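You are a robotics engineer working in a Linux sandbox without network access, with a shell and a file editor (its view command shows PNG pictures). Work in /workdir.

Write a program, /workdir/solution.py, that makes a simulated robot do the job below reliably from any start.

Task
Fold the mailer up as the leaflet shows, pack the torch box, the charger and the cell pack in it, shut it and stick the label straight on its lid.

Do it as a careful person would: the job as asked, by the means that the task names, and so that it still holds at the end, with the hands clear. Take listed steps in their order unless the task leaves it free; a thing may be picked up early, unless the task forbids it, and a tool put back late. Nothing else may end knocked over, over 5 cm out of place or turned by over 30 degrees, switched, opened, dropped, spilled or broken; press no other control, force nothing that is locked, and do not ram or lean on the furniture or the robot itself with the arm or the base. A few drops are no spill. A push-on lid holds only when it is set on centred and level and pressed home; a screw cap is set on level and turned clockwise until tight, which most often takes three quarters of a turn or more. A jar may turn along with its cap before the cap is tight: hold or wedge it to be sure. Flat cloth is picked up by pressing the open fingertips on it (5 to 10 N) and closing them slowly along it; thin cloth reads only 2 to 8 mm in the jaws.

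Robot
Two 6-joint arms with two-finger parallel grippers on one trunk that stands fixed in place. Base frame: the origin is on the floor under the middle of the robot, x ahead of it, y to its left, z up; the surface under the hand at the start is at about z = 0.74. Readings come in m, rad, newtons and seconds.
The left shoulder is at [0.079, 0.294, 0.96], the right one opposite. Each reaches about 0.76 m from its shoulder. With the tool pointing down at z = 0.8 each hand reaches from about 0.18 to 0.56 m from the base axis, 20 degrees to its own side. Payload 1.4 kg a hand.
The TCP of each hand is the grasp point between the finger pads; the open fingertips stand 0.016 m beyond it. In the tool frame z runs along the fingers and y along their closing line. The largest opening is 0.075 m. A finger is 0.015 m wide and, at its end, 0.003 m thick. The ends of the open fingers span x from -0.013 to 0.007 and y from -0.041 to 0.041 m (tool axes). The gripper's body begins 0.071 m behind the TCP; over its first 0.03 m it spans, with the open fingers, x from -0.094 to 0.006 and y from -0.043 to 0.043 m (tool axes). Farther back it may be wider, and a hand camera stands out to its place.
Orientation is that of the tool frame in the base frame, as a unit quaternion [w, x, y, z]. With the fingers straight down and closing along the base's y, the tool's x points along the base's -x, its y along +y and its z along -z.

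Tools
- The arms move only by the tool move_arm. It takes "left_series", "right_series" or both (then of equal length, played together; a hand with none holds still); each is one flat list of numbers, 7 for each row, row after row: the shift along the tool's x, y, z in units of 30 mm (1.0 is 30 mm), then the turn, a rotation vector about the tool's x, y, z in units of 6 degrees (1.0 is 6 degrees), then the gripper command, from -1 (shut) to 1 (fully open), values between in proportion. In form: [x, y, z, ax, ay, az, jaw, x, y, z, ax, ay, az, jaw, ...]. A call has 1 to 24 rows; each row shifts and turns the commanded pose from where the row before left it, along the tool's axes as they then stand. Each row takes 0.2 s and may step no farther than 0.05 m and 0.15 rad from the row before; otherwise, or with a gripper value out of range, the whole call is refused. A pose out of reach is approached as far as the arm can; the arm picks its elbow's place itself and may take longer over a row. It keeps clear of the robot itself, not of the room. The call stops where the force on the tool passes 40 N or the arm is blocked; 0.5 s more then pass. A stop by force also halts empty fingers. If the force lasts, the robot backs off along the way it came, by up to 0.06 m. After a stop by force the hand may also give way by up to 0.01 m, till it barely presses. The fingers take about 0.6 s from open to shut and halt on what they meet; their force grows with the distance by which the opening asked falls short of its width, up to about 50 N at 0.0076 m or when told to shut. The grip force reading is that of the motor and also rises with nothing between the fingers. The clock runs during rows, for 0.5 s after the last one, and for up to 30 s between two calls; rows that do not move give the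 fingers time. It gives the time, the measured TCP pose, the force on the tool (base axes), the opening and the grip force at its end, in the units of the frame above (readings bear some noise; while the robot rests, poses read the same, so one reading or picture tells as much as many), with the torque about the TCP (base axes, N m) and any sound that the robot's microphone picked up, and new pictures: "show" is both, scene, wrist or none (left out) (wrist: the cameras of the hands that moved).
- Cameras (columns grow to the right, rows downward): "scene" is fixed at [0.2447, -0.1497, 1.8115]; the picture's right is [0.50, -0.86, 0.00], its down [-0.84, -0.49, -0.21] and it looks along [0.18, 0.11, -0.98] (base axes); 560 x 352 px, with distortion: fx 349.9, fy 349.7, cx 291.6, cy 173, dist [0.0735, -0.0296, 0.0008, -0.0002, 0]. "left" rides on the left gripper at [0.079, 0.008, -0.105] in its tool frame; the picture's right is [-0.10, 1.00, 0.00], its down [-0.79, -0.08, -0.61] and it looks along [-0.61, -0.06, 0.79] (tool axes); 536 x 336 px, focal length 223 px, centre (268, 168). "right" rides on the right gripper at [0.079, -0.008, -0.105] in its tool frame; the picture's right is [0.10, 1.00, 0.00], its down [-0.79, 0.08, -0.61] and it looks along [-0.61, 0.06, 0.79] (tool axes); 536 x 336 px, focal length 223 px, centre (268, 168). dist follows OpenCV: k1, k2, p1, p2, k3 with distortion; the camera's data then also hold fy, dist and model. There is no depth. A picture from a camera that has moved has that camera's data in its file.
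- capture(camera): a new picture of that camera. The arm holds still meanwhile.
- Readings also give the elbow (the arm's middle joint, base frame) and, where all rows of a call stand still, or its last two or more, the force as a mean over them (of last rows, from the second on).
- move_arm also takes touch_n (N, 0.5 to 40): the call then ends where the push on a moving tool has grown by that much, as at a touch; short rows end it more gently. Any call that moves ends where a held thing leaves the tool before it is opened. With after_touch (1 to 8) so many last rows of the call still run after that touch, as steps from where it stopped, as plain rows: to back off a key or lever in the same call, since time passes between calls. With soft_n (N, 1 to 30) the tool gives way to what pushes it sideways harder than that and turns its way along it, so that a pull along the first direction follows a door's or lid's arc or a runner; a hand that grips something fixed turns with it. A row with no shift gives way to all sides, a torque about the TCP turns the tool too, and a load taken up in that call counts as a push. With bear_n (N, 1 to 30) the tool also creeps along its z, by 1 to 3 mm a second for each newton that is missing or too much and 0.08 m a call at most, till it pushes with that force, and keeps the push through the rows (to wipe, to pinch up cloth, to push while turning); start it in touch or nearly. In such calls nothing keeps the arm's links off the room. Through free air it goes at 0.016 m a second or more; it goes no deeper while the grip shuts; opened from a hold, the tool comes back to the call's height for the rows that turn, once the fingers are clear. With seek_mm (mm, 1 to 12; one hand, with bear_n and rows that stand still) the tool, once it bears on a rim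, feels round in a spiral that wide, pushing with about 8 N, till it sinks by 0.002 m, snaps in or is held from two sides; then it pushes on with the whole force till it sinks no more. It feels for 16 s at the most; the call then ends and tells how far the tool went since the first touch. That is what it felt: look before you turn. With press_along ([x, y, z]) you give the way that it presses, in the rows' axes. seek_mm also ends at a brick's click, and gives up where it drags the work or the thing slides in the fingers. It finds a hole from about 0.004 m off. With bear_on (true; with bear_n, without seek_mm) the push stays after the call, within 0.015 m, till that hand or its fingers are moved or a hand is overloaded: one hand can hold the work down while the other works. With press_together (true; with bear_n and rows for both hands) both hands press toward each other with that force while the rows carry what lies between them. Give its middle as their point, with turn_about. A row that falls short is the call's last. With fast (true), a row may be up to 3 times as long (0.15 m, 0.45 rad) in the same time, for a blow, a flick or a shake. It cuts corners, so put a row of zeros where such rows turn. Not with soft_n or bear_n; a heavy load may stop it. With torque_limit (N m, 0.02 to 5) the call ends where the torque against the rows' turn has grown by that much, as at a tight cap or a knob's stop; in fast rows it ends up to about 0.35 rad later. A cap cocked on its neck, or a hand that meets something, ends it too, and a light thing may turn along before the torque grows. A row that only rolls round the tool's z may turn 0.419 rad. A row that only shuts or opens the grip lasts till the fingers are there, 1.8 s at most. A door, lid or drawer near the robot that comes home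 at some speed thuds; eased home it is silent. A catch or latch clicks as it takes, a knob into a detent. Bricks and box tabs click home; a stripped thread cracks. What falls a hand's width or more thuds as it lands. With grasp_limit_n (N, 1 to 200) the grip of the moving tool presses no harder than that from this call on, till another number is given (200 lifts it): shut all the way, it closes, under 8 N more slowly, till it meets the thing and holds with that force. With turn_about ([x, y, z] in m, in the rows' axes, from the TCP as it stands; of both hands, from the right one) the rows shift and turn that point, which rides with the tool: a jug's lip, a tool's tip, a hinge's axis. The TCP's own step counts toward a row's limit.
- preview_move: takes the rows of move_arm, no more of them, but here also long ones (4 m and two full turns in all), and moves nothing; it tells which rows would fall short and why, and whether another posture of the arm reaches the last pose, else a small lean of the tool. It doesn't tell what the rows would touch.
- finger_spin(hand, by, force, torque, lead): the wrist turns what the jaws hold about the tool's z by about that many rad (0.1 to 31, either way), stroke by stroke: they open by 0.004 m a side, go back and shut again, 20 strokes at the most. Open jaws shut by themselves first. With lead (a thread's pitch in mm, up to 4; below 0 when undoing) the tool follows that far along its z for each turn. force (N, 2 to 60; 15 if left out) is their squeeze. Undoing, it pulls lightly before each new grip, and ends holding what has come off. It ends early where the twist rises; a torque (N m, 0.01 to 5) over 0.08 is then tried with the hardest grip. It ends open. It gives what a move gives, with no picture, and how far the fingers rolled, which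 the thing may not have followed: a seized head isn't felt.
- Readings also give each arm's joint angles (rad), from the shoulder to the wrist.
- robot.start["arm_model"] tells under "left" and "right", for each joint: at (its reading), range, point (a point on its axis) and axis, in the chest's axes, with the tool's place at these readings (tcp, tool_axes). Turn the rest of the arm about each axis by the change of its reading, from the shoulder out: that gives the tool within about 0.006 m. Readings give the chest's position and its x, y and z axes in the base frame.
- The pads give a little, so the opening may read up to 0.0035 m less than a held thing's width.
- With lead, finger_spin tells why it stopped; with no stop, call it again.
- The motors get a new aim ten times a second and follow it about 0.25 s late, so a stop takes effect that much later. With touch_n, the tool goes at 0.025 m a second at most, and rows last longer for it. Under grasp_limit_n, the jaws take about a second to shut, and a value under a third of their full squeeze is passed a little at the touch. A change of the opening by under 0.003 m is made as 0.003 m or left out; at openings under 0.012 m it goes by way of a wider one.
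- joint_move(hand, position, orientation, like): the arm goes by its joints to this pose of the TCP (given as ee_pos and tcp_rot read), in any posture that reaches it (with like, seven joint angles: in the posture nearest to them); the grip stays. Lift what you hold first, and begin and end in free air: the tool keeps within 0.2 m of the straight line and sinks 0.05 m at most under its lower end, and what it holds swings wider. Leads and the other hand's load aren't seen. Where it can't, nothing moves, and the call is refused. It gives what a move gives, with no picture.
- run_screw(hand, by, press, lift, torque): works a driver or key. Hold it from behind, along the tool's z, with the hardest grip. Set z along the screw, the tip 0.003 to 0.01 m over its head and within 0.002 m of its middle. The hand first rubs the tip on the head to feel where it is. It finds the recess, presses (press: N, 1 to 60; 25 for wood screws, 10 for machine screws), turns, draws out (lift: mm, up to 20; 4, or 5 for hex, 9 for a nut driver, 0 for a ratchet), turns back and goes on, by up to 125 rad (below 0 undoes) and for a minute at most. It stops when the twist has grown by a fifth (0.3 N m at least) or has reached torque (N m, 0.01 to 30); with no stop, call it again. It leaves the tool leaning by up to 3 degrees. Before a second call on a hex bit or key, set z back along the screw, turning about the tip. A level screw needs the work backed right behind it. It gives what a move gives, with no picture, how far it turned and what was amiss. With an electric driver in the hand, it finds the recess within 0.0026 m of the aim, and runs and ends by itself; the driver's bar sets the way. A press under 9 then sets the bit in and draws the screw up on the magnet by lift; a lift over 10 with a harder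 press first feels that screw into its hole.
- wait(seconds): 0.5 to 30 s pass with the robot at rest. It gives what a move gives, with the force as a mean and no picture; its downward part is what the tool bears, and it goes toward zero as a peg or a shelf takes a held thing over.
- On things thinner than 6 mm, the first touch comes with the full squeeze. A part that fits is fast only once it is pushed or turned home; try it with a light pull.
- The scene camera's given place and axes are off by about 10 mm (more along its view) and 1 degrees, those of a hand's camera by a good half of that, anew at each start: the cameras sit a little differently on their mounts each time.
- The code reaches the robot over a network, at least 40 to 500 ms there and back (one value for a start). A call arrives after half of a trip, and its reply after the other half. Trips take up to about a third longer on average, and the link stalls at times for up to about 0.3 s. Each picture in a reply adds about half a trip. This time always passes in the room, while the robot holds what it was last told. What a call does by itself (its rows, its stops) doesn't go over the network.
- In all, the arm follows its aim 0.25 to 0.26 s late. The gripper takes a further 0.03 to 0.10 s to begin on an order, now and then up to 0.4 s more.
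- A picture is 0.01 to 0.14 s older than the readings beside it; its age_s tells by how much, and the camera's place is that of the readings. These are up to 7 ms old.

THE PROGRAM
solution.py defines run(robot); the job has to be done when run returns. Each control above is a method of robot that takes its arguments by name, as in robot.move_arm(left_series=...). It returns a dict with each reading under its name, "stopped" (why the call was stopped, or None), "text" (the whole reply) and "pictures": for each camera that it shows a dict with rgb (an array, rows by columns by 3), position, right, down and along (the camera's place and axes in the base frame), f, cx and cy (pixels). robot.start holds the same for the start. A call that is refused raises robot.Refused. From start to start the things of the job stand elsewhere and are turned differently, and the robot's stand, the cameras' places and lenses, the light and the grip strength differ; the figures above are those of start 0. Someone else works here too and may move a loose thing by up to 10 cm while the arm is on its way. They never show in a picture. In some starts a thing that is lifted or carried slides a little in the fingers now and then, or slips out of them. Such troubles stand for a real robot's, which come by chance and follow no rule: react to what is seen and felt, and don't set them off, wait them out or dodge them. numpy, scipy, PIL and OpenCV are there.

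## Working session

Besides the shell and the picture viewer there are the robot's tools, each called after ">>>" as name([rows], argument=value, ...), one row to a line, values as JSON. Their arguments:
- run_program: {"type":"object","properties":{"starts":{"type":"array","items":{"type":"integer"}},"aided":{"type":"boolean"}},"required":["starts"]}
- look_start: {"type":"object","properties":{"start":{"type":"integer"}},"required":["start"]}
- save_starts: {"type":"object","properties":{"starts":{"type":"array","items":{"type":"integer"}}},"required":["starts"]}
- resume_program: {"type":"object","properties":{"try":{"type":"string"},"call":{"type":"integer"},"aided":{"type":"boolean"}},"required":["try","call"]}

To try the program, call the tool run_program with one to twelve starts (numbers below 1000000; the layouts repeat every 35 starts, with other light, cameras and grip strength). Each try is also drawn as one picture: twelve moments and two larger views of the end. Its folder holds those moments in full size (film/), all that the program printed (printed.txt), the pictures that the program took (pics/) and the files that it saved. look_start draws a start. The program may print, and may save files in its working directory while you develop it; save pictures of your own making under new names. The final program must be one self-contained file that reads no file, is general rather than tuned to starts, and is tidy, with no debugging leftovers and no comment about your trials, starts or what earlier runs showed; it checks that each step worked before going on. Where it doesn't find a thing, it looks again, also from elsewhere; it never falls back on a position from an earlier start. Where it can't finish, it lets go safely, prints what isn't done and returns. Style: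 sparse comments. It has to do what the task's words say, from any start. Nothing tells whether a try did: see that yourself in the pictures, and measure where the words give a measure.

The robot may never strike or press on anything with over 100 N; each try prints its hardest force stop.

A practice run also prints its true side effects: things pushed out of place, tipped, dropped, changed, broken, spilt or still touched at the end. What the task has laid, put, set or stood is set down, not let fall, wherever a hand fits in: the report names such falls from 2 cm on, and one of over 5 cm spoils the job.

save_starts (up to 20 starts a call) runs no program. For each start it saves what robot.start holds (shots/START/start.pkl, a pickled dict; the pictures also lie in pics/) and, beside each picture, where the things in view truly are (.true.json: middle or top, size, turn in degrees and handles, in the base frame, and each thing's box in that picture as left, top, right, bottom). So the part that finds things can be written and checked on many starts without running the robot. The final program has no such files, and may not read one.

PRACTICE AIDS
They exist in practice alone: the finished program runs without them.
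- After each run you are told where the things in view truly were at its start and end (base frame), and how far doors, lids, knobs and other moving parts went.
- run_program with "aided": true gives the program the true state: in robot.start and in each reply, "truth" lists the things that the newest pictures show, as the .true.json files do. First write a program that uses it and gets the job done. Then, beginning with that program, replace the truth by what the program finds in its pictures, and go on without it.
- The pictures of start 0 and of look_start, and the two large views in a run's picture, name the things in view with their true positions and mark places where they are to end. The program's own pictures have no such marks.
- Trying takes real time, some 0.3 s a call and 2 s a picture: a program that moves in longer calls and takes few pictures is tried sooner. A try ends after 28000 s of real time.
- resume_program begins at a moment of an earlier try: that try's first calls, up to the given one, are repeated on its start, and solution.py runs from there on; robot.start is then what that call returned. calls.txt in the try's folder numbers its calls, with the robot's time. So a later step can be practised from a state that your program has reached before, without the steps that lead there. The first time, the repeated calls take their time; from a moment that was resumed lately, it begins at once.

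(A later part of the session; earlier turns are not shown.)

```bash
cd /workdir && cat job.py
```

```text
# The hand's lean along a back ear's way round its hinge, with the back wall at 55 and at 90 degrees.
EAR_ANGLES = (-18, 25, 70, 105, 140, 180)
EAR_TURNS = vec([(62, 14, -59), (30, 42, -59), (33, 51, -35), (28, 48, -9), (26, 45, 11), (26, 42, 30)],
                [(84, 14, -59), (48, 39, -50), (62, 52, -39), (43, 55, 2), (21, 42, 23), (11, 16, 44)])

# Rolling a side flap: the hand's swing and lean, its opening, the outer fingertip (mm), and its push inward and down (N).
ROLL = [(62, 40, 70, -135, 16, 36, 0, 0), (62, 40, 70, -100, 16, 38, 4, 0), (45, 43, 62, -100, 17, 38, 4, 4), (25, 47, 55, -100, 19, 35, 4, 6),
        (10, 50, 48, -100, 22, 28, 3, 8), (0, 50, 38, -100, 24, 22, 2, 9), (0, 50, 27, -100, 24, 21, 1, 7)]


class Job(Sites):
    def until(self, what, done, step, tries=3):
        for _ in range(tries):
            if done():
                return
            step()
        if not done():
            raise Stuck('could not ' + what)

    def land(self, hand, u, v, turn, finger=0):
        self.go(hand, self.at(hand, u, v, 16, turn, finger), step=0.02)
        self.go(hand, self.at(hand, u, v, -8, turn, finger), step=0.005, rest=1)
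        return self.tip(hand, finger)[2]

    def pin(self, hand, u, v, turn, force=20):
        self.land(hand, u, v, turn)
        self.go(hand, self.pushing(hand, self.pose(hand), -EZ * force), step=0.012, tries=0)
        self.say('pin', hand)  #d

    def unpin(self, hand, rise=0.04):
        self.go(hand, [raised(self.pose(hand), 0.003), raised(self.pose(hand), rise)], step=0.02)

    def on_panel(self, name, u, v, z=1.5, **angles):
        """Where a point of the flat blank now is (mm)."""
        return apply(fold({**self.angle, **angles})[name], vec(u, v, z) / 1000) * 1000

    def lift_ear(self):
        """Drags the left back ear up by its edge."""
        turn, finger, v = (90, 15, -12), 35, 85
        at = lambda u, z: self.at(L, u, v, z, turn, finger)
        z = self.land(L, -165, v, turn, finger)
        self.go(L, [at(-165, z - 3), at(-121, z - 3)], step=0.008)
        self.go(L, [at(-117, z + 20), at(-105, z + 45)])
        self.go(L, at(-175, z + 45), step=0.02)
        self.look(['scene', L], 3, eLB=(15, 10), B=(0, 2))
        self.say('ear', L, z)  #d

    def raise_back(self):
        """Turns the back wall up a little by its ear, and presses the ear flat again."""
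        pin = (-25, 25, (90, 22, -15))
        self.travel(R, self.at(R, *pin[:2], 50, pin[2]), 0)
        self.travel(L, self.at(L, -165, 85, 50, (90, 15, -12), 35), 0.07)
        if not self.unmoved():
            return
        self.pin(R, *pin)
        self.until('lift an ear', lambda: self.angle['eLB'] > 12, self.lift_ear, 4)
        turn, finger, v = (90, -8, -42), 20, 92
        self.go(L, (self.at(L, -190, v, 40, turn, finger), 0.04))
        z = self.land(L, -172, v, turn, finger)
        self.go(L, [self.at(L, u, v, z + 1, turn, finger) for u in (-165, -116)], step=0.008)
        G = self.at(L, -104, v, z + 12, turn)
        self.go(L, (G, 0), step=0.004, rest=3, grasp_limit_n=30)
        self.say('grip', L, z)  #d
        swing = lambda a: self.M @ fold({'B': a})['B'] @ inv(self.M) @ G
        self.go(L, [swing(a) for a in (15, 30, 45, 60, 45, 25)], step=0.008, turn=0.08)
        self.go(L, [(swing(25), 0.02), swing(25), swing(25) @ frame(-EZ * 0.07)], step=0.015)
        self.say('swung')  #d
        press = lambda v, z: self.at(L, -138, v, z, (90, 5, -20))
        self.go(L, [(press(74, 65), 0), press(74, 35)])
        self.go(L, press(77, 4), step=0.008, rest=1)
        self.say('flat', L)  #d
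        self.go(L, [press(76, 40), press(85, 80)])
        self.unpin(R)
        self.look(B=(16, 8), eLB=(5, 8))
        self.say('raised')  #d

    def behind_lid(self, a, force=0, out=0):
        """A finger behind the lid, on its way round the back wall's hinge."""
        s, c, r = np.sin(rad(a)), np.cos(rad(a)), np.interp(a, [50, 100], [135, 112])
        turn = (90, np.interp(a, [0, 60], [20, 0]), np.interp(a, [25, 60], [-55, -70]))
        return self.at(L, np.interp(a, [0, 60], [-80, -58]) - out, 61.5 + r * c, r * s + 3, turn, 0, (0, -force * s, force * c))

    def leave_lid(self, *angles):
        exits = [T for T in (self.behind_lid(angles[-1], out=out) for out in (125, 100, 70, 40)) if self.reach(L, T) > 0.004]
        self.go(L, [self.behind_lid(a) for a in angles] + exits[:1], step=0.025)

    def fold_back(self):
        """Gets a finger under the lid and lays the back wall well over."""
        pin, first = (-50, -42, (0, -7, 36)), max(1, self.angle['B'] - 30)
        self.travel(R, self.at(R, *pin[:2], 50, pin[2]), 0)
        self.travel(L, raised(self.behind_lid(first, out=110), 0.04), 0)
        if not self.unmoved():
            return
        self.pin(R, *pin)
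        self.go(L, [self.behind_lid(first + 6, out=95), self.behind_lid(first, out=80), self.behind_lid(first)], step=0.01)
        self.say('in', L)  #d
        self.go(L, [self.behind_lid(a, a / 40 * (a > 50)) for a in (10, 20, 30, 45, 60, 75, 90, 105, 120, 135) if a > first], step=0.02, rest=1)
        self.say(135, L)  #d
        self.leave_lid(120, 100, 80, 60, 45)
        self.unpin(R)
        self.look(shift=10, B=(65, 10), lid=(5, 6), tuck=(0, 4), eLB=(5, 6), eRB=(0, 3), wL=(5, 6))
        self.say('back')  #d

    def tip_over(self):
        """Lays the mailer on its back."""
        B = self.angle['B']

        def lid(a, before=5, u=-20):
            s, c = np.sin(rad(a)), np.cos(rad(a))
            return self.at(L, u, 61.5 + 140 * c - before * s, 140 * s + before * c, (90, 42, 0))
        self.stand_off(R)
        self.travel(L, lid(B, 70, -40), 0)
        self.go(L, lid(B, 20))
        self.go(L, [lid(a) for a in (B - 15, B - 30, 20)], step=0.012)
        self.go(L, [self.at(L, -30, 160, 190, (90, 42, 0)), self.at(L, -220, 100, 230, (70, 30, 0))], step=0.04)
        self.look(shift=10, floor=(B - 6, 8), B=(B - 6, 8), lid=(0, 4))
        self.say('over')  #d

    def on_front(self, hand, bend=90, tilt=0, back=0):
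        return self.at(hand, *self.on_panel('F', -62, -95.5, floor=tilt, F=bend), (0, 27, 90 - tilt - bend)) @ frame(-EZ * back)

    def fold_front(self):
        """Takes the front wall of the mailer that lies on its back, and brings it down upright."""
        self.until('tip the mailer over', lambda: self.angle['floor'] > 30, self.tip_over)
        t, F, B = (self.angle[k] for k in ('floor', 'F', 'B'))
        self.stand_off(L)
        self.travel(R, self.on_front(R, F, t, 0.07), 0.075)
        self.go(R, self.on_front(R, F, t), step=0.025)
        self.go(R, (self.on_front(R, F, t), 0), rest=4, grasp_limit_n=30)
        self.say('grip', R)  #d
        if not self.holds(R, 0.003, 0.002):
            self.go(R, [(self.on_front(R, F, t), 0.075)] * 3 + [self.on_front(R, F, t, 0.07)])
            self.look(shift=15, floor=(t, 15), B=(B, 8))
            return
        way, start = [], self.M
        for s in (0.2, 0.4, 0.6, 0.8, 1):
            self.M = blend(start, self.sites['left ears'], s)
            way.append(self.on_front(R, F + s * (90 - F), t * (1 - s)))
        way += [self.on_front(R, a) for a in (100, 110, 120, 128) if self.reach(R, self.on_front(R, a)) > 0.004]
        self.go(R, way, step=0.02, rest=1)
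        self.say('over', len(way), R)  #d
        self.go(R, [*way[:4:-1], self.on_front(R, 80), self.on_front(R)], step=0.02)
        self.settle(R, self.on_front(R))
        self.say('down', R)  #d
        self.holder, self.grip = R, inv(self.M) @ self.on_front(R)
        self.follow()
        self.look(shift=8, F=(90, 3), B=(B, 8), floor=(0, 2))
        self.take_hold(R)

    def hold_front(self, hand):
        """Takes the upright front wall, over from the other hand if that holds it."""
        self.travel(hand, self.on_front(hand, back=0.07), 0.04)
        if not (self.holder or self.unmoved()):
            return
        self.go(hand, self.on_front(hand), step=0.02)
        self.settle(hand, self.on_front(hand), 1)
        self.go(hand, (self.cmd[hand], 0), rest=4, grasp_limit_n=30)
        self.say('taken', hand)  #d
        if not self.holds(hand, 0.003, 0.002):
            self.let_go(hand, 0.04, 0.07)
            self.look()
            return
        if self.holder:
            self.let_go(self.holder, 0.03, 0.07)
        self.take_hold(hand)

    def take_hold(self, hand):
        self.holder, self.grip = hand, inv(self.M) @ self.pose(hand)

    def follow(self):
        """The held mailer is where the hand has got to."""
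        T = self.M @ self.grip
        D = self.pose(self.holder) @ inv(T)
        self.M = frame((apply(D, T[:3, 3]) - T[:3, 3]) * [1, 1, 0]) @ about(T[:3, 3], EZ * rotvec(D[:3, :3])[2]) @ self.M

    def carry(self, stage):
        """Slides the held mailer to a stage's site."""
        goal, hand = self.sites[stage], self.holder
        for near in (0.012, 0.025):
            if spread(self.M, goal) > near:
                if spread(self.M, goal) > 0.04:
                    self.stand_off(OTHER[hand])
                self.go(hand, [raised(blend(self.M, goal, s) @ self.grip, 0.002) for s in (0.25, 0.5, 0.75, 1)], step=0.02)
                self.settle(hand, goal @ self.grip)
                self.follow()
                self.look(shift=12)
                self.say('carried', goal, hand)  #d
                self.take_hold(hand)

    def hold_side(self, hand):
        at = lambda z: self.at(hand, -95, -8, z, (90, 32, 0))
        self.travel(hand, at(95), 0.034)
        if self.holder or self.unmoved():
            self.go(hand, at(25), step=0.02)
            self.go(hand, (at(25), 0), rest=6, grasp_limit_n=30)
            self.say('hold', hand)  #d
            if self.holds(hand, 0.0095, 0.004):
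                self.take_hold(hand)
            else:
                self.let_go(hand, 0.034)
                self.look()

    def let_go(self, hand, jaw=0.04, back=0):
        T = self.pose(hand)
        self.go(hand, [T, (T, jaw), T, T, T @ frame(-EZ * back) if back else raised(T, 0.075)], step=0.025)
        if self.holder == hand:
            self.holder = None

    def round_ear(self, hand, wall, psi, rho=None):
        """A finger on an ear that stands at the angle psi."""
        v, rho = (81.5, rho or 42) if wall == 'B' else (-91.5, rho or 38)
        turn = (0, 32, np.interp(psi, [0, 90], [10, 0]))
        if wall == 'B':
            turns = EAR_TURNS[0] + (EAR_TURNS[1] - EAR_TURNS[0]) * np.clip((self.angle['B'] - 55) / 35, 0, 1)
            turn = [np.interp(psi, EAR_ANGLES, column) for column in turns.T]
        u, v, z = self.on_panel(wall, -95 - rho * np.cos(rad(psi)), v, 1.5 + rho * np.sin(rad(psi)))
        return self.at(hand, u, v + max(0, 10 - z), max(z, 10), turn)

    def fold_ear(self, hand, wall):
        name = f'e{hand[0].upper()}{wall}'
        way = lambda *a: self.round_ear(hand, wall, *a)
        first = max(self.angle[name] - 22, -18) if wall == 'B' else self.angle[name] - 30
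        if wall == 'B':
            self.travel(hand, raised(way(first + 8, 100), 0.02), 0)
            self.go(hand, [way(first + 6, 85), way(first)], step=0.01)
            self.say('behind', hand)  #d
        else:
            self.travel(hand, raised(way(first), 0.06), 0)
        if self.stopped:
            self.follow()
            self.look(shift=10)
            return
        self.go(hand, [way(a) for a in np.linspace(first, 184 if wall == 'B' else 190, 11)], step=0.012)
        self.say(wall, hand)  #d
        self.go(hand, [way(160), way(130), way(130) @ frame(-EZ * 0.08) if wall == 'B' else raised(way(130), 0.06)], step=0.02)
        self.follow()
        self.look(['scene', hand], 3, B=(self.angle['B'] - 4, 8), **{name: (88, 12)})
        self.say('off')  #d

    def fold_ears(self, hand):
        for wall in 'BF':
            self.until('fold in an ear', lambda: self.angle[f'e{hand[0].upper()}{wall}'] > 72, lambda: self.fold_ear(hand, wall))

    def hold_ears(self):
        """The right hand sets the back wall upright by its ear, which brings its palm down on the front ear."""
        over, ff, grip = self.variant  #d
        self.until('fold in an ear', lambda: self.angle['eRF'] > 82, lambda: self.fold_ear(R, 'F'))
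        B = self.angle['B']
        swing = lambda a: self.M @ fold({'B': a - 90 - over})['B'] @ inv(self.M) @ self.at(R, -95, 30, 12, (90, 53, 0))
        self.travel(R, swing(B) @ frame(-EZ * 0.07), 0.036)
        self.go(R, swing(B), step=0.015)
        self.settle(R, swing(B), 1)
        self.go(R, (self.cmd[R], 0), rest=4, grasp_limit_n=grip)
        self.say('ear held', self.variant, R, self.hinge_z())  #d
        if self.holds(R, 0.003, 0.002):
            for s in (0.25, 0.5, 0.75, 1):
                self.go(R, self.pushing(R, swing(B + s * (90 + over - B)), -EZ * ff * s), step=0.01, turn=0.08)
                self.say('swung', R, self.hinge_z())  #d
            self.go(R, self.pushing(R, swing(90 + over), -EZ * 14, 0.55 * TIP + 0.45 * PALM), step=0.012, rest=2)
            self.follow()
            self.look(shift=4, B=(88, 8), F=(90, 3))
            self.say('palm', R, self.hinge_z())  #d
            if self.angle['B'] > 82:
                self.let_go(L, 0.04, 0.07)
                self.take_hold(R)
                return
        self.let_go(R, 0.036, 0.075)
        self.look(B=(58, 10), eRF=(86, 8))

    def under_flap(self, hand, a, r=100, jaw=0):
        turn = (90, np.interp(a, [15, 65], [25, 40]), -60)
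        return self.at(hand, -101 - r * np.cos(rad(a)), 16, 2 + r * np.sin(rad(a)), turn, -jaw / 2), jaw / 1000

    def raise_flap(self, hand):
        """The holder tilts the mailer, so that a finger gets under the side flap; the jaws then open beneath it."""
        n, level, under = hand[0].upper(), self.cmd[self.holder], lambda *a: self.under_flap(hand, *a)
        tilted = about(apply(self.M, EX * 0.099 * SIDE[hand]), self.M[:3, 1] * rad(8) * SIDE[hand]) @ level
        first = max(self.angle[n + 'o'] - 12, 0)
        self.travel(hand, *under(12 + first, 165))
        self.move(**{hand: under(3.5 + first, 160), self.holder: tilted}, step=0.015, rest=1)
        self.say('tilted', hand)  #d
        self.go(hand, under(6 + first, 105), step=0.015)
        self.say('in', hand)  #d
        self.move(**{hand: [under(20 + first / 2), under(35)], self.holder: level}, step=0.015)
        self.go(hand, [under(50), under(65)] + [under(65, 100, jaw) for jaw in (14, 28, 42, 56, 70)], step=0.015)
        self.follow()
        self.look(['scene', hand], 3, **{n + 'o': (58, 12), n + 't': (10, 8), n + 'i': (8, 8)})
        self.say('up', hand)  #d

    def roll_side(self, hand):
        """One finger stands behind the outer wall, the other rolls the rest of the flap over it and down."""
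        holder, level, heavier = self.holder, self.cmd[self.holder], 0
        self.until('raise a side flap', lambda: self.angle[hand[0].upper() + 'o'] > 35, lambda: self.raise_flap(hand))
        if spread(self.cmd[hand], self.under_flap(hand, 65, 100, 70)[0]) > 0.04:
            self.travel(hand, *self.under_flap(hand, 65, 115, 70))
        for side, lean, jaw, u, v, z, inward, down in ROLL:
            for _ in range(3):
                way = self.at(hand, u, v, z, (90, lean, -side), jaw / 2, (inward, 0, -down - heavier)), jaw / 1000
                brace = self.pushing(holder, level, -self.M[:3, 0] * SIDE[hand] * inward)
                self.insist(**{hand: way, holder: brace}, step=0.012)
                self.say(side, jaw, heavier, hand)  #d
                high = self.tip(hand, jaw / 2)[2] - z
                heavier = np.clip(heavier + 0.2 * high, -4, 9) if down else 0
                if high < 8 or not down:
                    break
        self.go(holder, level, step=0.012)
        self.follow()

    def lock(self, hand):
        """Pinches the rolled wall and presses its tabs home with the palm."""
        at = lambda z, force=0, point=PALM: self.at(hand, -95, 24, z, (90, 50, 0), 0, (0, 0, -force), point)
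        n, clicks = hand[0].upper(), self.clicks
        for _ in range(5):
            for squeeze in (25, 35, 48, 48, 48):
                self.insist(**{hand: (at(21), 0)}, step=0.008, rest=6, grasp_limit_n=squeeze)
                self.say('pinch', squeeze, hand)  #d
                if self.width(hand) < 0.0108:
                    break
            for force in (8, 16, 22, 27) if self.width(hand) < 0.013 else ():
                self.go(hand, (at(14, force), 0), step=0.01, rest=5, grasp_limit_n=10)
                self.say('palm', force, hand)  #d
                if self.clicks > clicks + 1 or self.stopped:
                    break
            if self.clicks > clicks:
                break
            self.go(hand, [at(20), (at(20), 0.032), at(20), at(18, 12, TIP)], step=0.012, rest=2)
            self.say('again', hand)  #d
        self.go(hand, [at(20), (at(20), 0.034), at(20), raised(at(20), 0.07)], step=0.02)
        self.follow()
        self.look(B=(88, 5), F=(89, 3), **{n + 'o': (90, 8), n + 't': (82, 8), n + 'i': (98, 12), f'e{n}F': (90, 2), f'e{n}B': (90, 2)})
        self.say('locked', self.clicks - clicks)  #d

    def lock_side(self, hand):
        n = hand[0].upper()

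        def step():
            self.roll_side(hand)
            self.lock(hand)
        self.until('lock a side wall', lambda: self.angle[n + 't'] + self.angle[n + 'i'] > 165, step, 2)

    def back_step(self):
        if self.angle['B'] > 10:
            self.fold_back()
        elif spread(self.M, self.sites['flat']) < 0.018:
            self.raise_back()
        else:
            self.slide(self.sites['flat'])

    def erect(self):
        self.until('fold up the back wall', lambda: self.angle['B'] > 50, self.back_step, 14)
        self.mark('back')  #d
        self.until('fold up the front wall', lambda: self.holder == R, self.fold_front)
        self.mark('front')  #d
        self.fold_ears(L)
        self.until('take over the front wall', lambda: self.holder == L, lambda: self.hold_front(L))
        self.carry('right ears')
        self.fold_ears(R)
        self.mark('ears')  #d
        self.carry('left side')
        self.until('set the back wall upright', lambda: self.holder == R, self.hold_ears, 4)
        self.mark('upright')  #d
        self.lock_side(L)
        self.mark('left')  #d
        self.until('take hold of the left wall', lambda: self.holder == L, lambda: self.hold_side(L))
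        self.let_go(R, 0.03)
        self.carry('right side')
        self.lock_side(R)
        self.mark('right')  #d
```

```bash
cd /workdir && cat job2.py
```

```text
    def fetch(self):
        """Brings the open box back to where it is packed and shut."""
        self.until('take hold of the box', lambda: self.holder == L, lambda: self.hold_front(L))
        self.carry('packing')
        self.let_go(L, 0.034)
        for hand in HANDS:
            self.stand_off(hand)
        self.look()

    def astray(self):
        return spread(self.M, self.sites['packing']) > 0.045

    def pack(self, name, u, shove=0):
        """Sets an item on the mailer's floor at u, after sliding it there by `shove` to make room (mm)."""
        if self.astray():
            self.fetch()
        margin, hand, G = self.best_grasp(name, [self.find(name)], grasps((35, 30, 40)))
        if margin < 0.002:
            self.park(name, card_balls(self.M, self.angle) + [0, 0, 0, 0.03])
            _, hand, G = self.best_grasp(name, [self.things[name]], grasps((35, 30, 40)))
        held = self.pick(hand, name, G)
        if held is None:
            return
        place = lambda u: self.M @ flat(u / 1000, 0.005, np.pi * (G[1, 0] > 0), 0.003)
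        try:
            self.lift(hand)
            self.approach(**{hand: lambda: (raised(place(u + shove) @ held, 0.08), 0)})
            self.settle(hand, raised(place(u + shove) @ held, 0.08))
            self.go(hand, raised(self.cmd[hand], -0.068), step=0.015)
            if shove:
                self.go(hand, frame(-self.M[:3, 0] * shove / 1000) @ self.cmd[hand], step=0.008)
            self.go(hand, raised(self.cmd[hand], -0.015), step=0.005, rest=1)
            self.say('put', hand)  #d
            self.release(hand, name, place(u), 0.085)
            self.record('packed', CAMERAS, name=name)  #d
            self.say('at', self.true_place(name))  #d
            self.packed.append(name)
        except Slipped:
            self.lose(hand, name)
        self.stand_off(hand)

    def riding(self, panel, G, **angles):
        """The pose G, given for the upright lid, carried along with `panel`."""
        return self.M @ fold({**self.angle, **angles})[panel] @ inv(fold({'B': 90})[panel]) @ inv(self.M) @ G

    def bend_wings(self):
        """Gives both wings a first bend, by their top edges."""
        def pose(hand, wing=0, rise=0):
            name = 'w' + hand[0].upper()
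            return self.riding(name, self.at(hand, -124, 61.5, 146, (0, 30, 0)), **{name: max(wing, self.angle[name])}) @ frame(-EZ * rise)

        def both(*way, jaw=0):
            return {h: [(pose(h, *w), jaw) for w in way] for h in HANDS}
        self.approach(left=lambda: (pose(L, 0, 0.06), 0.05), right=lambda: (pose(R, 0, 0.06), 0.05),
                      **{name: (self.angle[name], 6) for name in ('lid', 'wL', 'wR')})
        self.move(**both((), jaw=0.05), step=0.02)
        self.move(**both(()), rest=6, grasp_limit_n=25)
        self.say('grip', L, R)  #d
        if not all(self.holds(h, 0.003, 0.002) for h in HANDS):
            self.move(**both((), (), (), (0, 0.06), jaw=0.05), step=0.02)
            return
        self.move(**both(*[(w,) for w in (30, 50, 70, 85, 102, 80, 55)]), step=0.012)
        self.say('bent', L, R)  #d
        self.move(**both((55,), (54,), (53,), (52, 0.06), jaw=0.025), step=0.02)
        self.look(shift=10, lid=(2, 6), wL=(50, 10), wR=(50, 10))
        self.say('wings')  #d

    def pinch_wings(self):
        """Sweeps both wings in from the sides and pinches them against the lid, so that they stay square to it."""
        def pose(hand, wing, r, behind, force=0, jaw=None):
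            jaw = r * np.sin(rad(wing)) + behind + 3 if jaw is None else jaw
            p = self.on_panel('lid', -87 - r * np.cos(rad(wing)), 192, -behind)
            return self.at(hand, *p, (0, 78, self.angle['B'] + self.angle['lid'] - 90), max(jaw, 6) / 2, (force, 0, 0)), jaw / 1000

        def both(*way):
            return {h: [pose(h, *w) for w in way] for h in HANDS}
        self.approach(left=lambda: pose(L, 12, 75, 10), right=lambda: pose(R, 12, 75, 10), lid=(self.angle['lid'], 5))
        for way in ([(25, 38, 10), (50, 36, 10, 1), (70, 38, 9, 4)], [(90, 42, 8, 6), (115, 44, 5, 6)], [(135, 44, 2, 4)]):
            self.insist(**both(*way), step=0.008)
            self.say(way[-1][0], L, R)  #d
        self.insist(**both((150, 40, 0, 2), (165, 37, 0, 1), (175, 36, 0, 0, 0)), step=0.002, rest=4, grasp_limit_n=30)
        self.say('pinched', L, R)  #d
        self.insist(**both((160, 38, 2), (135, 44, 6), (100, 42, 9), (70, 45, 10), (35, 80, 12)), step=0.008)
        self.look(shift=10, lid=(self.angle['lid'], 6), wL=(88, 8), wR=(88, 8))
        self.say('wings')  #d

    def backstop(self, v=68, z=35):
        return self.at(R, -45, v, z, (90, 4, -38))

    def back_up(self):
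        """Sets a finger behind the back wall."""
        if not self.backed:
            self.approach(right=lambda: (self.backstop(105, 70), 0))
            self.go(R, [self.backstop(85), self.backstop()], step=0.015)
            self.backed = True

    def back_off(self):
        if self.backed:
            self.go(R, [self.backstop(90, 40), self.backstop(105, 90)], step=0.02)
            self.backed = False

    def bend_tuck(self):
        """Gives the tuck flap a first bend."""
        def grasp(tuck=0, rise=0):
            return self.riding('tuck', self.at(L, 35, 61.5, 214, (0, 18, 0)), tuck=max(tuck, self.angle['tuck'])) @ frame(-EZ * rise)
        self.back_up()
        self.travel(L, grasp(0, 0.07), 0.06)
        self.go(L, grasp(), step=0.02)
        self.go(L, (grasp(), 0), rest=6, grasp_limit_n=25)
        self.say('grip', L)  #d
        turns = [grasp(a) for a in (20, 40, 55, 70, 78, 86) if self.reach(L, grasp(a)) > 0.004]
        self.go(L, turns + [grasp(55), grasp(40)], step=0.012)
        self.say('turned', len(turns), L)  #d
        self.go(L, [(grasp(40), 0.03)] * 2 + [grasp(38, 0.055)], step=0.02)
        self.look(lid=(self.angle['lid'] + 2, 6), tuck=(36, 10))
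        self.say('tuck')  #d

    def astride(self, lid, depth, jaw, behind=0, tilt=0, force=0, along=0):
        """The left hand over the lid's edge; its rear finger lies `depth` mm down the lid."""
        p = self.on_panel('lid', 5, 244 - depth, -behind, B=90, lid=lid)
        return self.at(L, *p, (0, 57, lid - tilt), max(jaw, 6) / 2, (0, along * 0.3, -force - along)), jaw / 1000

    def vee(self, lid, force):
        return self.astride(lid, 46, 42, 0, 23, force)

    def take_lid(self, lid):
        """The front finger folds the tuck flap over, until flap and lid lie between the fingers."""
        def crease(lid, tuck, force, behind, r=40, tilt=22):
            jaw = (r * np.sin(rad(tuck)) + behind + 3) / np.cos(rad(tilt))
            return self.astride(lid, jaw * np.sin(rad(tilt)) - r * np.cos(rad(tuck)), jaw, behind, tilt, along=force)
        self.back_up()
        tuck = self.angle['tuck']
        first, jaw = crease(self.angle['B'] + self.angle['lid'] - 90, max(tuck - 25, 5), 0, 18)
        self.travel(L, raised(first, 0.06), jaw)
        self.go(L, [first, crease(lid - 4, tuck - 4, 0, 15)], step=0.015)
        for way in ([(45, 2.5, 13), (60, 4, 12)], [(75, 4.5, 10), (90, 4.5, 8)], [(105, 4.5, 6, 42), (118, 4, 4, 44)]):
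            if way[-1][0] > tuck + 5:
                self.go(L, [crease(lid, *a) for a in way if a[0] > tuck + 5], step=0.006)
                self.say(way[-1][0], L)  #d
        self.insist(left=self.vee(lid, 2), step=0.003, rest=2)
        self.say('vee', L)  #d

    def leave_vee(self, lid):
        self.insist(left=[self.vee(lid, 0), self.astride(lid - 6, 30, 70, 10, 22), self.astride(lid - 10, -70, 70, 15, 22)], step=0.015)
        self.look(shift=10, lid=(lid - 12, 8), tuck=(68, 15), **{w: (self.angle[w], 6) for w in ('wL', 'wR')})
        self.say('left')  #d

    def crease_tuck(self):
        """Creases the tuck flap while the half-folded wings prop the lid on the side walls."""
        self.take_lid(25)
        self.leave_vee(25)

    def shut_lid(self):
        """Holds lid and tuck flap between the fingers, and brings them down into the box."""
        self.take_lid(14)
        self.look(lid=(14, 6), tuck=(130, 15))
        if self.angle['tuck'] < 110:
            return self.leave_vee(14)
        for way in ([(20, 3), (28, 4), (40, 4)], [(54, 4), (68, 5)]):
            self.insist(left=[self.vee(*a) for a in way], step=0.01)
            self.say('lowered', way[-1][0], L)  #d
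        for jaw, tilt in ((49, 38), (53, 50), (60, 60), (72, 66)):
            self.insist(left=self.astride(71, 48, jaw, 0, tilt, 6), step=0.006)
        self.say('tilted', L)  #d
        self.press_lid()

    def press_lid(self, force=16):
        self.go(L, [self.astride(90, 48, 72, 0, 85, f) for f in (6, force)], step=0.008, rest=3)
        self.say('pressed', L)  #d
        self.go(L, [self.astride(90, 48, 72, 10, 85), self.astride(90, 48, 72, 70, 85)], step=0.015)
        self.look(lid=(88, 8), tuck=(92, 3), wL=(90, 2), wR=(90, 2))
        self.say('shut')  #d

    def lid_step(self):
        wings, tuck = min(self.angle['wL'], self.angle['wR']), self.angle['tuck']
        if self.angle['lid'] > 60:
            self.travel(L, *self.astride(self.angle['lid'], 48, 72, 30, self.angle['lid'] - 5))
            self.press_lid(22)
        elif self.astray():
            self.back_off()
            self.fetch()
        elif wings < 35 and tuck < 20:
            self.bend_wings()
        elif tuck < 22:
            self.bend_tuck()
        elif tuck < 56:
            self.crease_tuck()
        elif wings < 80:
            self.back_off()
            self.pinch_wings()
        else:
            self.shut_lid()

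    def label_grip(self, P, style, bend, pitch, jaw=0, back=0):
        """The pose whose lower finger lies under a near corner of a label at P, turned up by `bend`."""
        corner, lean = style
        b, p, turn = rad(bend), rad(pitch), ori(90 - 90 * corner, lean, corner * (90 - pitch))
        tip = vec(30 * corner, -16 - 31.7 * np.cos(b), 31.7 * np.sin(b)) + (13 - back) * vec(0, np.cos(p), -np.sin(p))
        return P @ frame((tip + jaw / 2 * vec(0, np.sin(p), np.cos(p))) / 1000 - turn @ TIP, turn), jaw / 1000

    def label_place(self, style):
        return self.M @ frame([0.015 if style[0] < 0 else 0, 0.002, 0.0645])

    def laying(self, style, slope, rise=0, back=0):
        """The held label slopes down to its far edge, which lies on the lid."""
        P = self.label_place(style)
        tilt = about(apply(P, [0, 0.0475, 0]), -P[:3, 0] * rad(slope))
        return raised(tilt @ self.label_grip(P, style, 22 - slope, 22 - slope, 0, back)[0], rise / 1000)

    def take_label(self):
        """Takes the label's free edge between the fingers and peels it up off the feeder."""
        label = lambda: self.things['feeder'] @ frame([0, -LABEL_OFFSET, 0.075])

        def ease(style, pitch, top):
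            way = [(-14, pitch, 45, 70), (-14, pitch, 45), (pitch, pitch, 0), (top, top, 0), (top, top, 0, 50)]
            poses = [self.label_grip(label(), style, *a)[0] for a in way] + [self.laying(style, *a) for a in ((22, 40), (2, 6, 30))]
            return min(0.03, *(self.reach(R, T) for T in poses)) - 1e-4 * (abs(style[1] - 10) + abs(pitch - 35) + 4 * (88 - top) + 10 * style[0])
        self.find('feeder')
        styles = [(corner, lean) for corner in (-1, 1) for lean in range(-10, 35, 10)]
        style, pitch, top = max(((s, p, t) for s in styles for p in (25, 35, 45, 55, 65, 72) for t in (88, 80, 72)), key=lambda o: ease(*o))
        self.say('label', style, pitch, top, ease(style, pitch, top))  #d
        at = lambda *a: self.label_grip(label(), style, *a)
        jaw = min(18 + 13 * np.tan(rad(pitch)) + 12 / np.cos(rad(pitch)), 75)
        self.until('get at the label', lambda: self.hover(R, 'feeder', at(-14, pitch, jaw)[0], jaw / 1000), lambda: None)
        self.go(R, at(-14, pitch, jaw, 30), step=0.015)
        self.settle(R, at(-14, pitch, jaw, 30)[0])
        off = self.cmd[R] @ inv(at(-14, pitch, jaw, 30)[0])
        shifted = lambda *way: [(off @ T, w) for T, w in (at(*a) for a in way)]
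        self.go(R, shifted((-14, pitch, jaw)), step=0.01, rest=1)
        self.say('under', apply(inv(label()) @ self.pose(R), TIP) * 1000, apply(inv(label()) @ at(-14, pitch, jaw)[0], TIP) * 1000, self.label_state())  #d
        self.go(R, shifted(*[(b, pitch, jaw) for b in np.linspace(0, pitch, 4)]), step=0.005, rest=1)
        self.go(R, shifted(*[(pitch, pitch, w) for w in np.linspace(jaw, 0, 7)]), step=0.005, rest=3, grasp_limit_n=40)
        self.record('label', CAMERAS)  #d
        self.say('gripped', self.width(R), self.label_state())  #d
        for p, force in [(p, f) for p in (60, 72, 80, 88) for f in (3, 6) if pitch <= p <= top]:
            way = label()[:3, :3] @ vec(0, -np.cos(rad(p)), np.sin(rad(p)))
            self.go(R, forcing(R, off @ at(p, p)[0], way * force, TIP), step=0.008, rest=2)
            gone = (apply(self.pose(R), TIP) - apply(at(p, p)[0], TIP)) @ way
            self.say('peel', p, force, gone, self.robot.truth.get('label', {}).get('tilt'))  #d
            if gone > 0.01:
                break
        self.go(R, raised(self.pose(R), 0.07), step=0.008)
        self.record('label', CAMERAS)  #d
        self.say(self.label_state())  #d
        return style

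    def lay_label(self, style):
        """Lays the label on from its far edge, pins it with the other hand, lets go and presses it down all over."""
        def press(u, v, z, force=0):
            u, v, _ = apply(inv(self.M) @ self.label_place(style), [u / 1000, v / 1000, 0]) * 1000
            return self.at(L, u, v, z, (90, 5, -28), 0, (0, 0, -force))
        sheet = vec(*[[u, v, 0, 0.008] for u in (-0.045, 0, 0.045) for v in (-0.045, 0, 0.045)])
        self.load[R] = placed(inv(self.label_grip(np.eye(4), style, 0, 0)[0]), sheet)
        self.approach(left=lambda: (self.at(L, -120, -40, 200, (0, 30, 0)), 0), right=lambda: (self.laying(style, 22, 40), 0))
        self.settle(R, self.laying(style, 22, 40))
        off = self.cmd[R] @ inv(self.laying(style, 22, 40))
        self.go(R, off @ self.laying(style, 22, 15), step=0.01)
        self.record('label', CAMERAS)  #d
        self.say(self.label_state())  #d
        self.go(R, [off @ self.laying(style, a) for a in (22, 15, 8, 2)], step=0.004, rest=2)
        self.say(self.label_state())  #d
        self.load[R] = NOTHING
        self.travel(L, press(-25, 28, 100))
        self.go(L, [press(-25, 28, 75), press(-25, 28, 64), press(-25, 28, 64, 10)], step=0.008, rest=2)
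        self.go(R, (off @ self.laying(style, 2, 6), 0.014), rest=3)
        self.go(R, [off @ self.laying(style, 2, *a) for a in ((3, 28), (45, 30))], step=0.006)
        self.go(L, [press(-25, 28, 64), press(-25, 28, 80)], step=0.01)
        self.stand_off(R)
        self.say(self.label_state())  #d
        for u, v in ((0, 32), (32, 32), (32, 0), (0, 0), (-32, 0), (-32, -32), (0, -32), (32, -32)):
            self.go(L, [press(u, v, 80), press(u, v, 64), press(u, v, 64, 10), press(u, v, 64, 10), press(u, v, 64), press(u, v, 80)], step=0.012)
        self.stand_off(L)
        self.record('label', CAMERAS)  #d
        self.say(self.label_state())  #d

    def finish(self):
        self.fetch()
        self.packed, self.backed = [], False
        for name, u, shove in (('torch box', -36, 0), ('charger', -10, 25), ('cell pack', 37, 0)):
            self.until('pack the ' + name, lambda: name in self.packed, lambda: self.pack(name, u, shove), 5)
        self.mark('packed')  #d
        self.until('shut the lid', lambda: self.angle['lid'] > 84, self.lid_step, 12)
        self.back_off()
        self.stand_off(L)
        self.mark('shut')  #d
        self.lay_label(self.take_label())
        self.mark('label')  #d
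```

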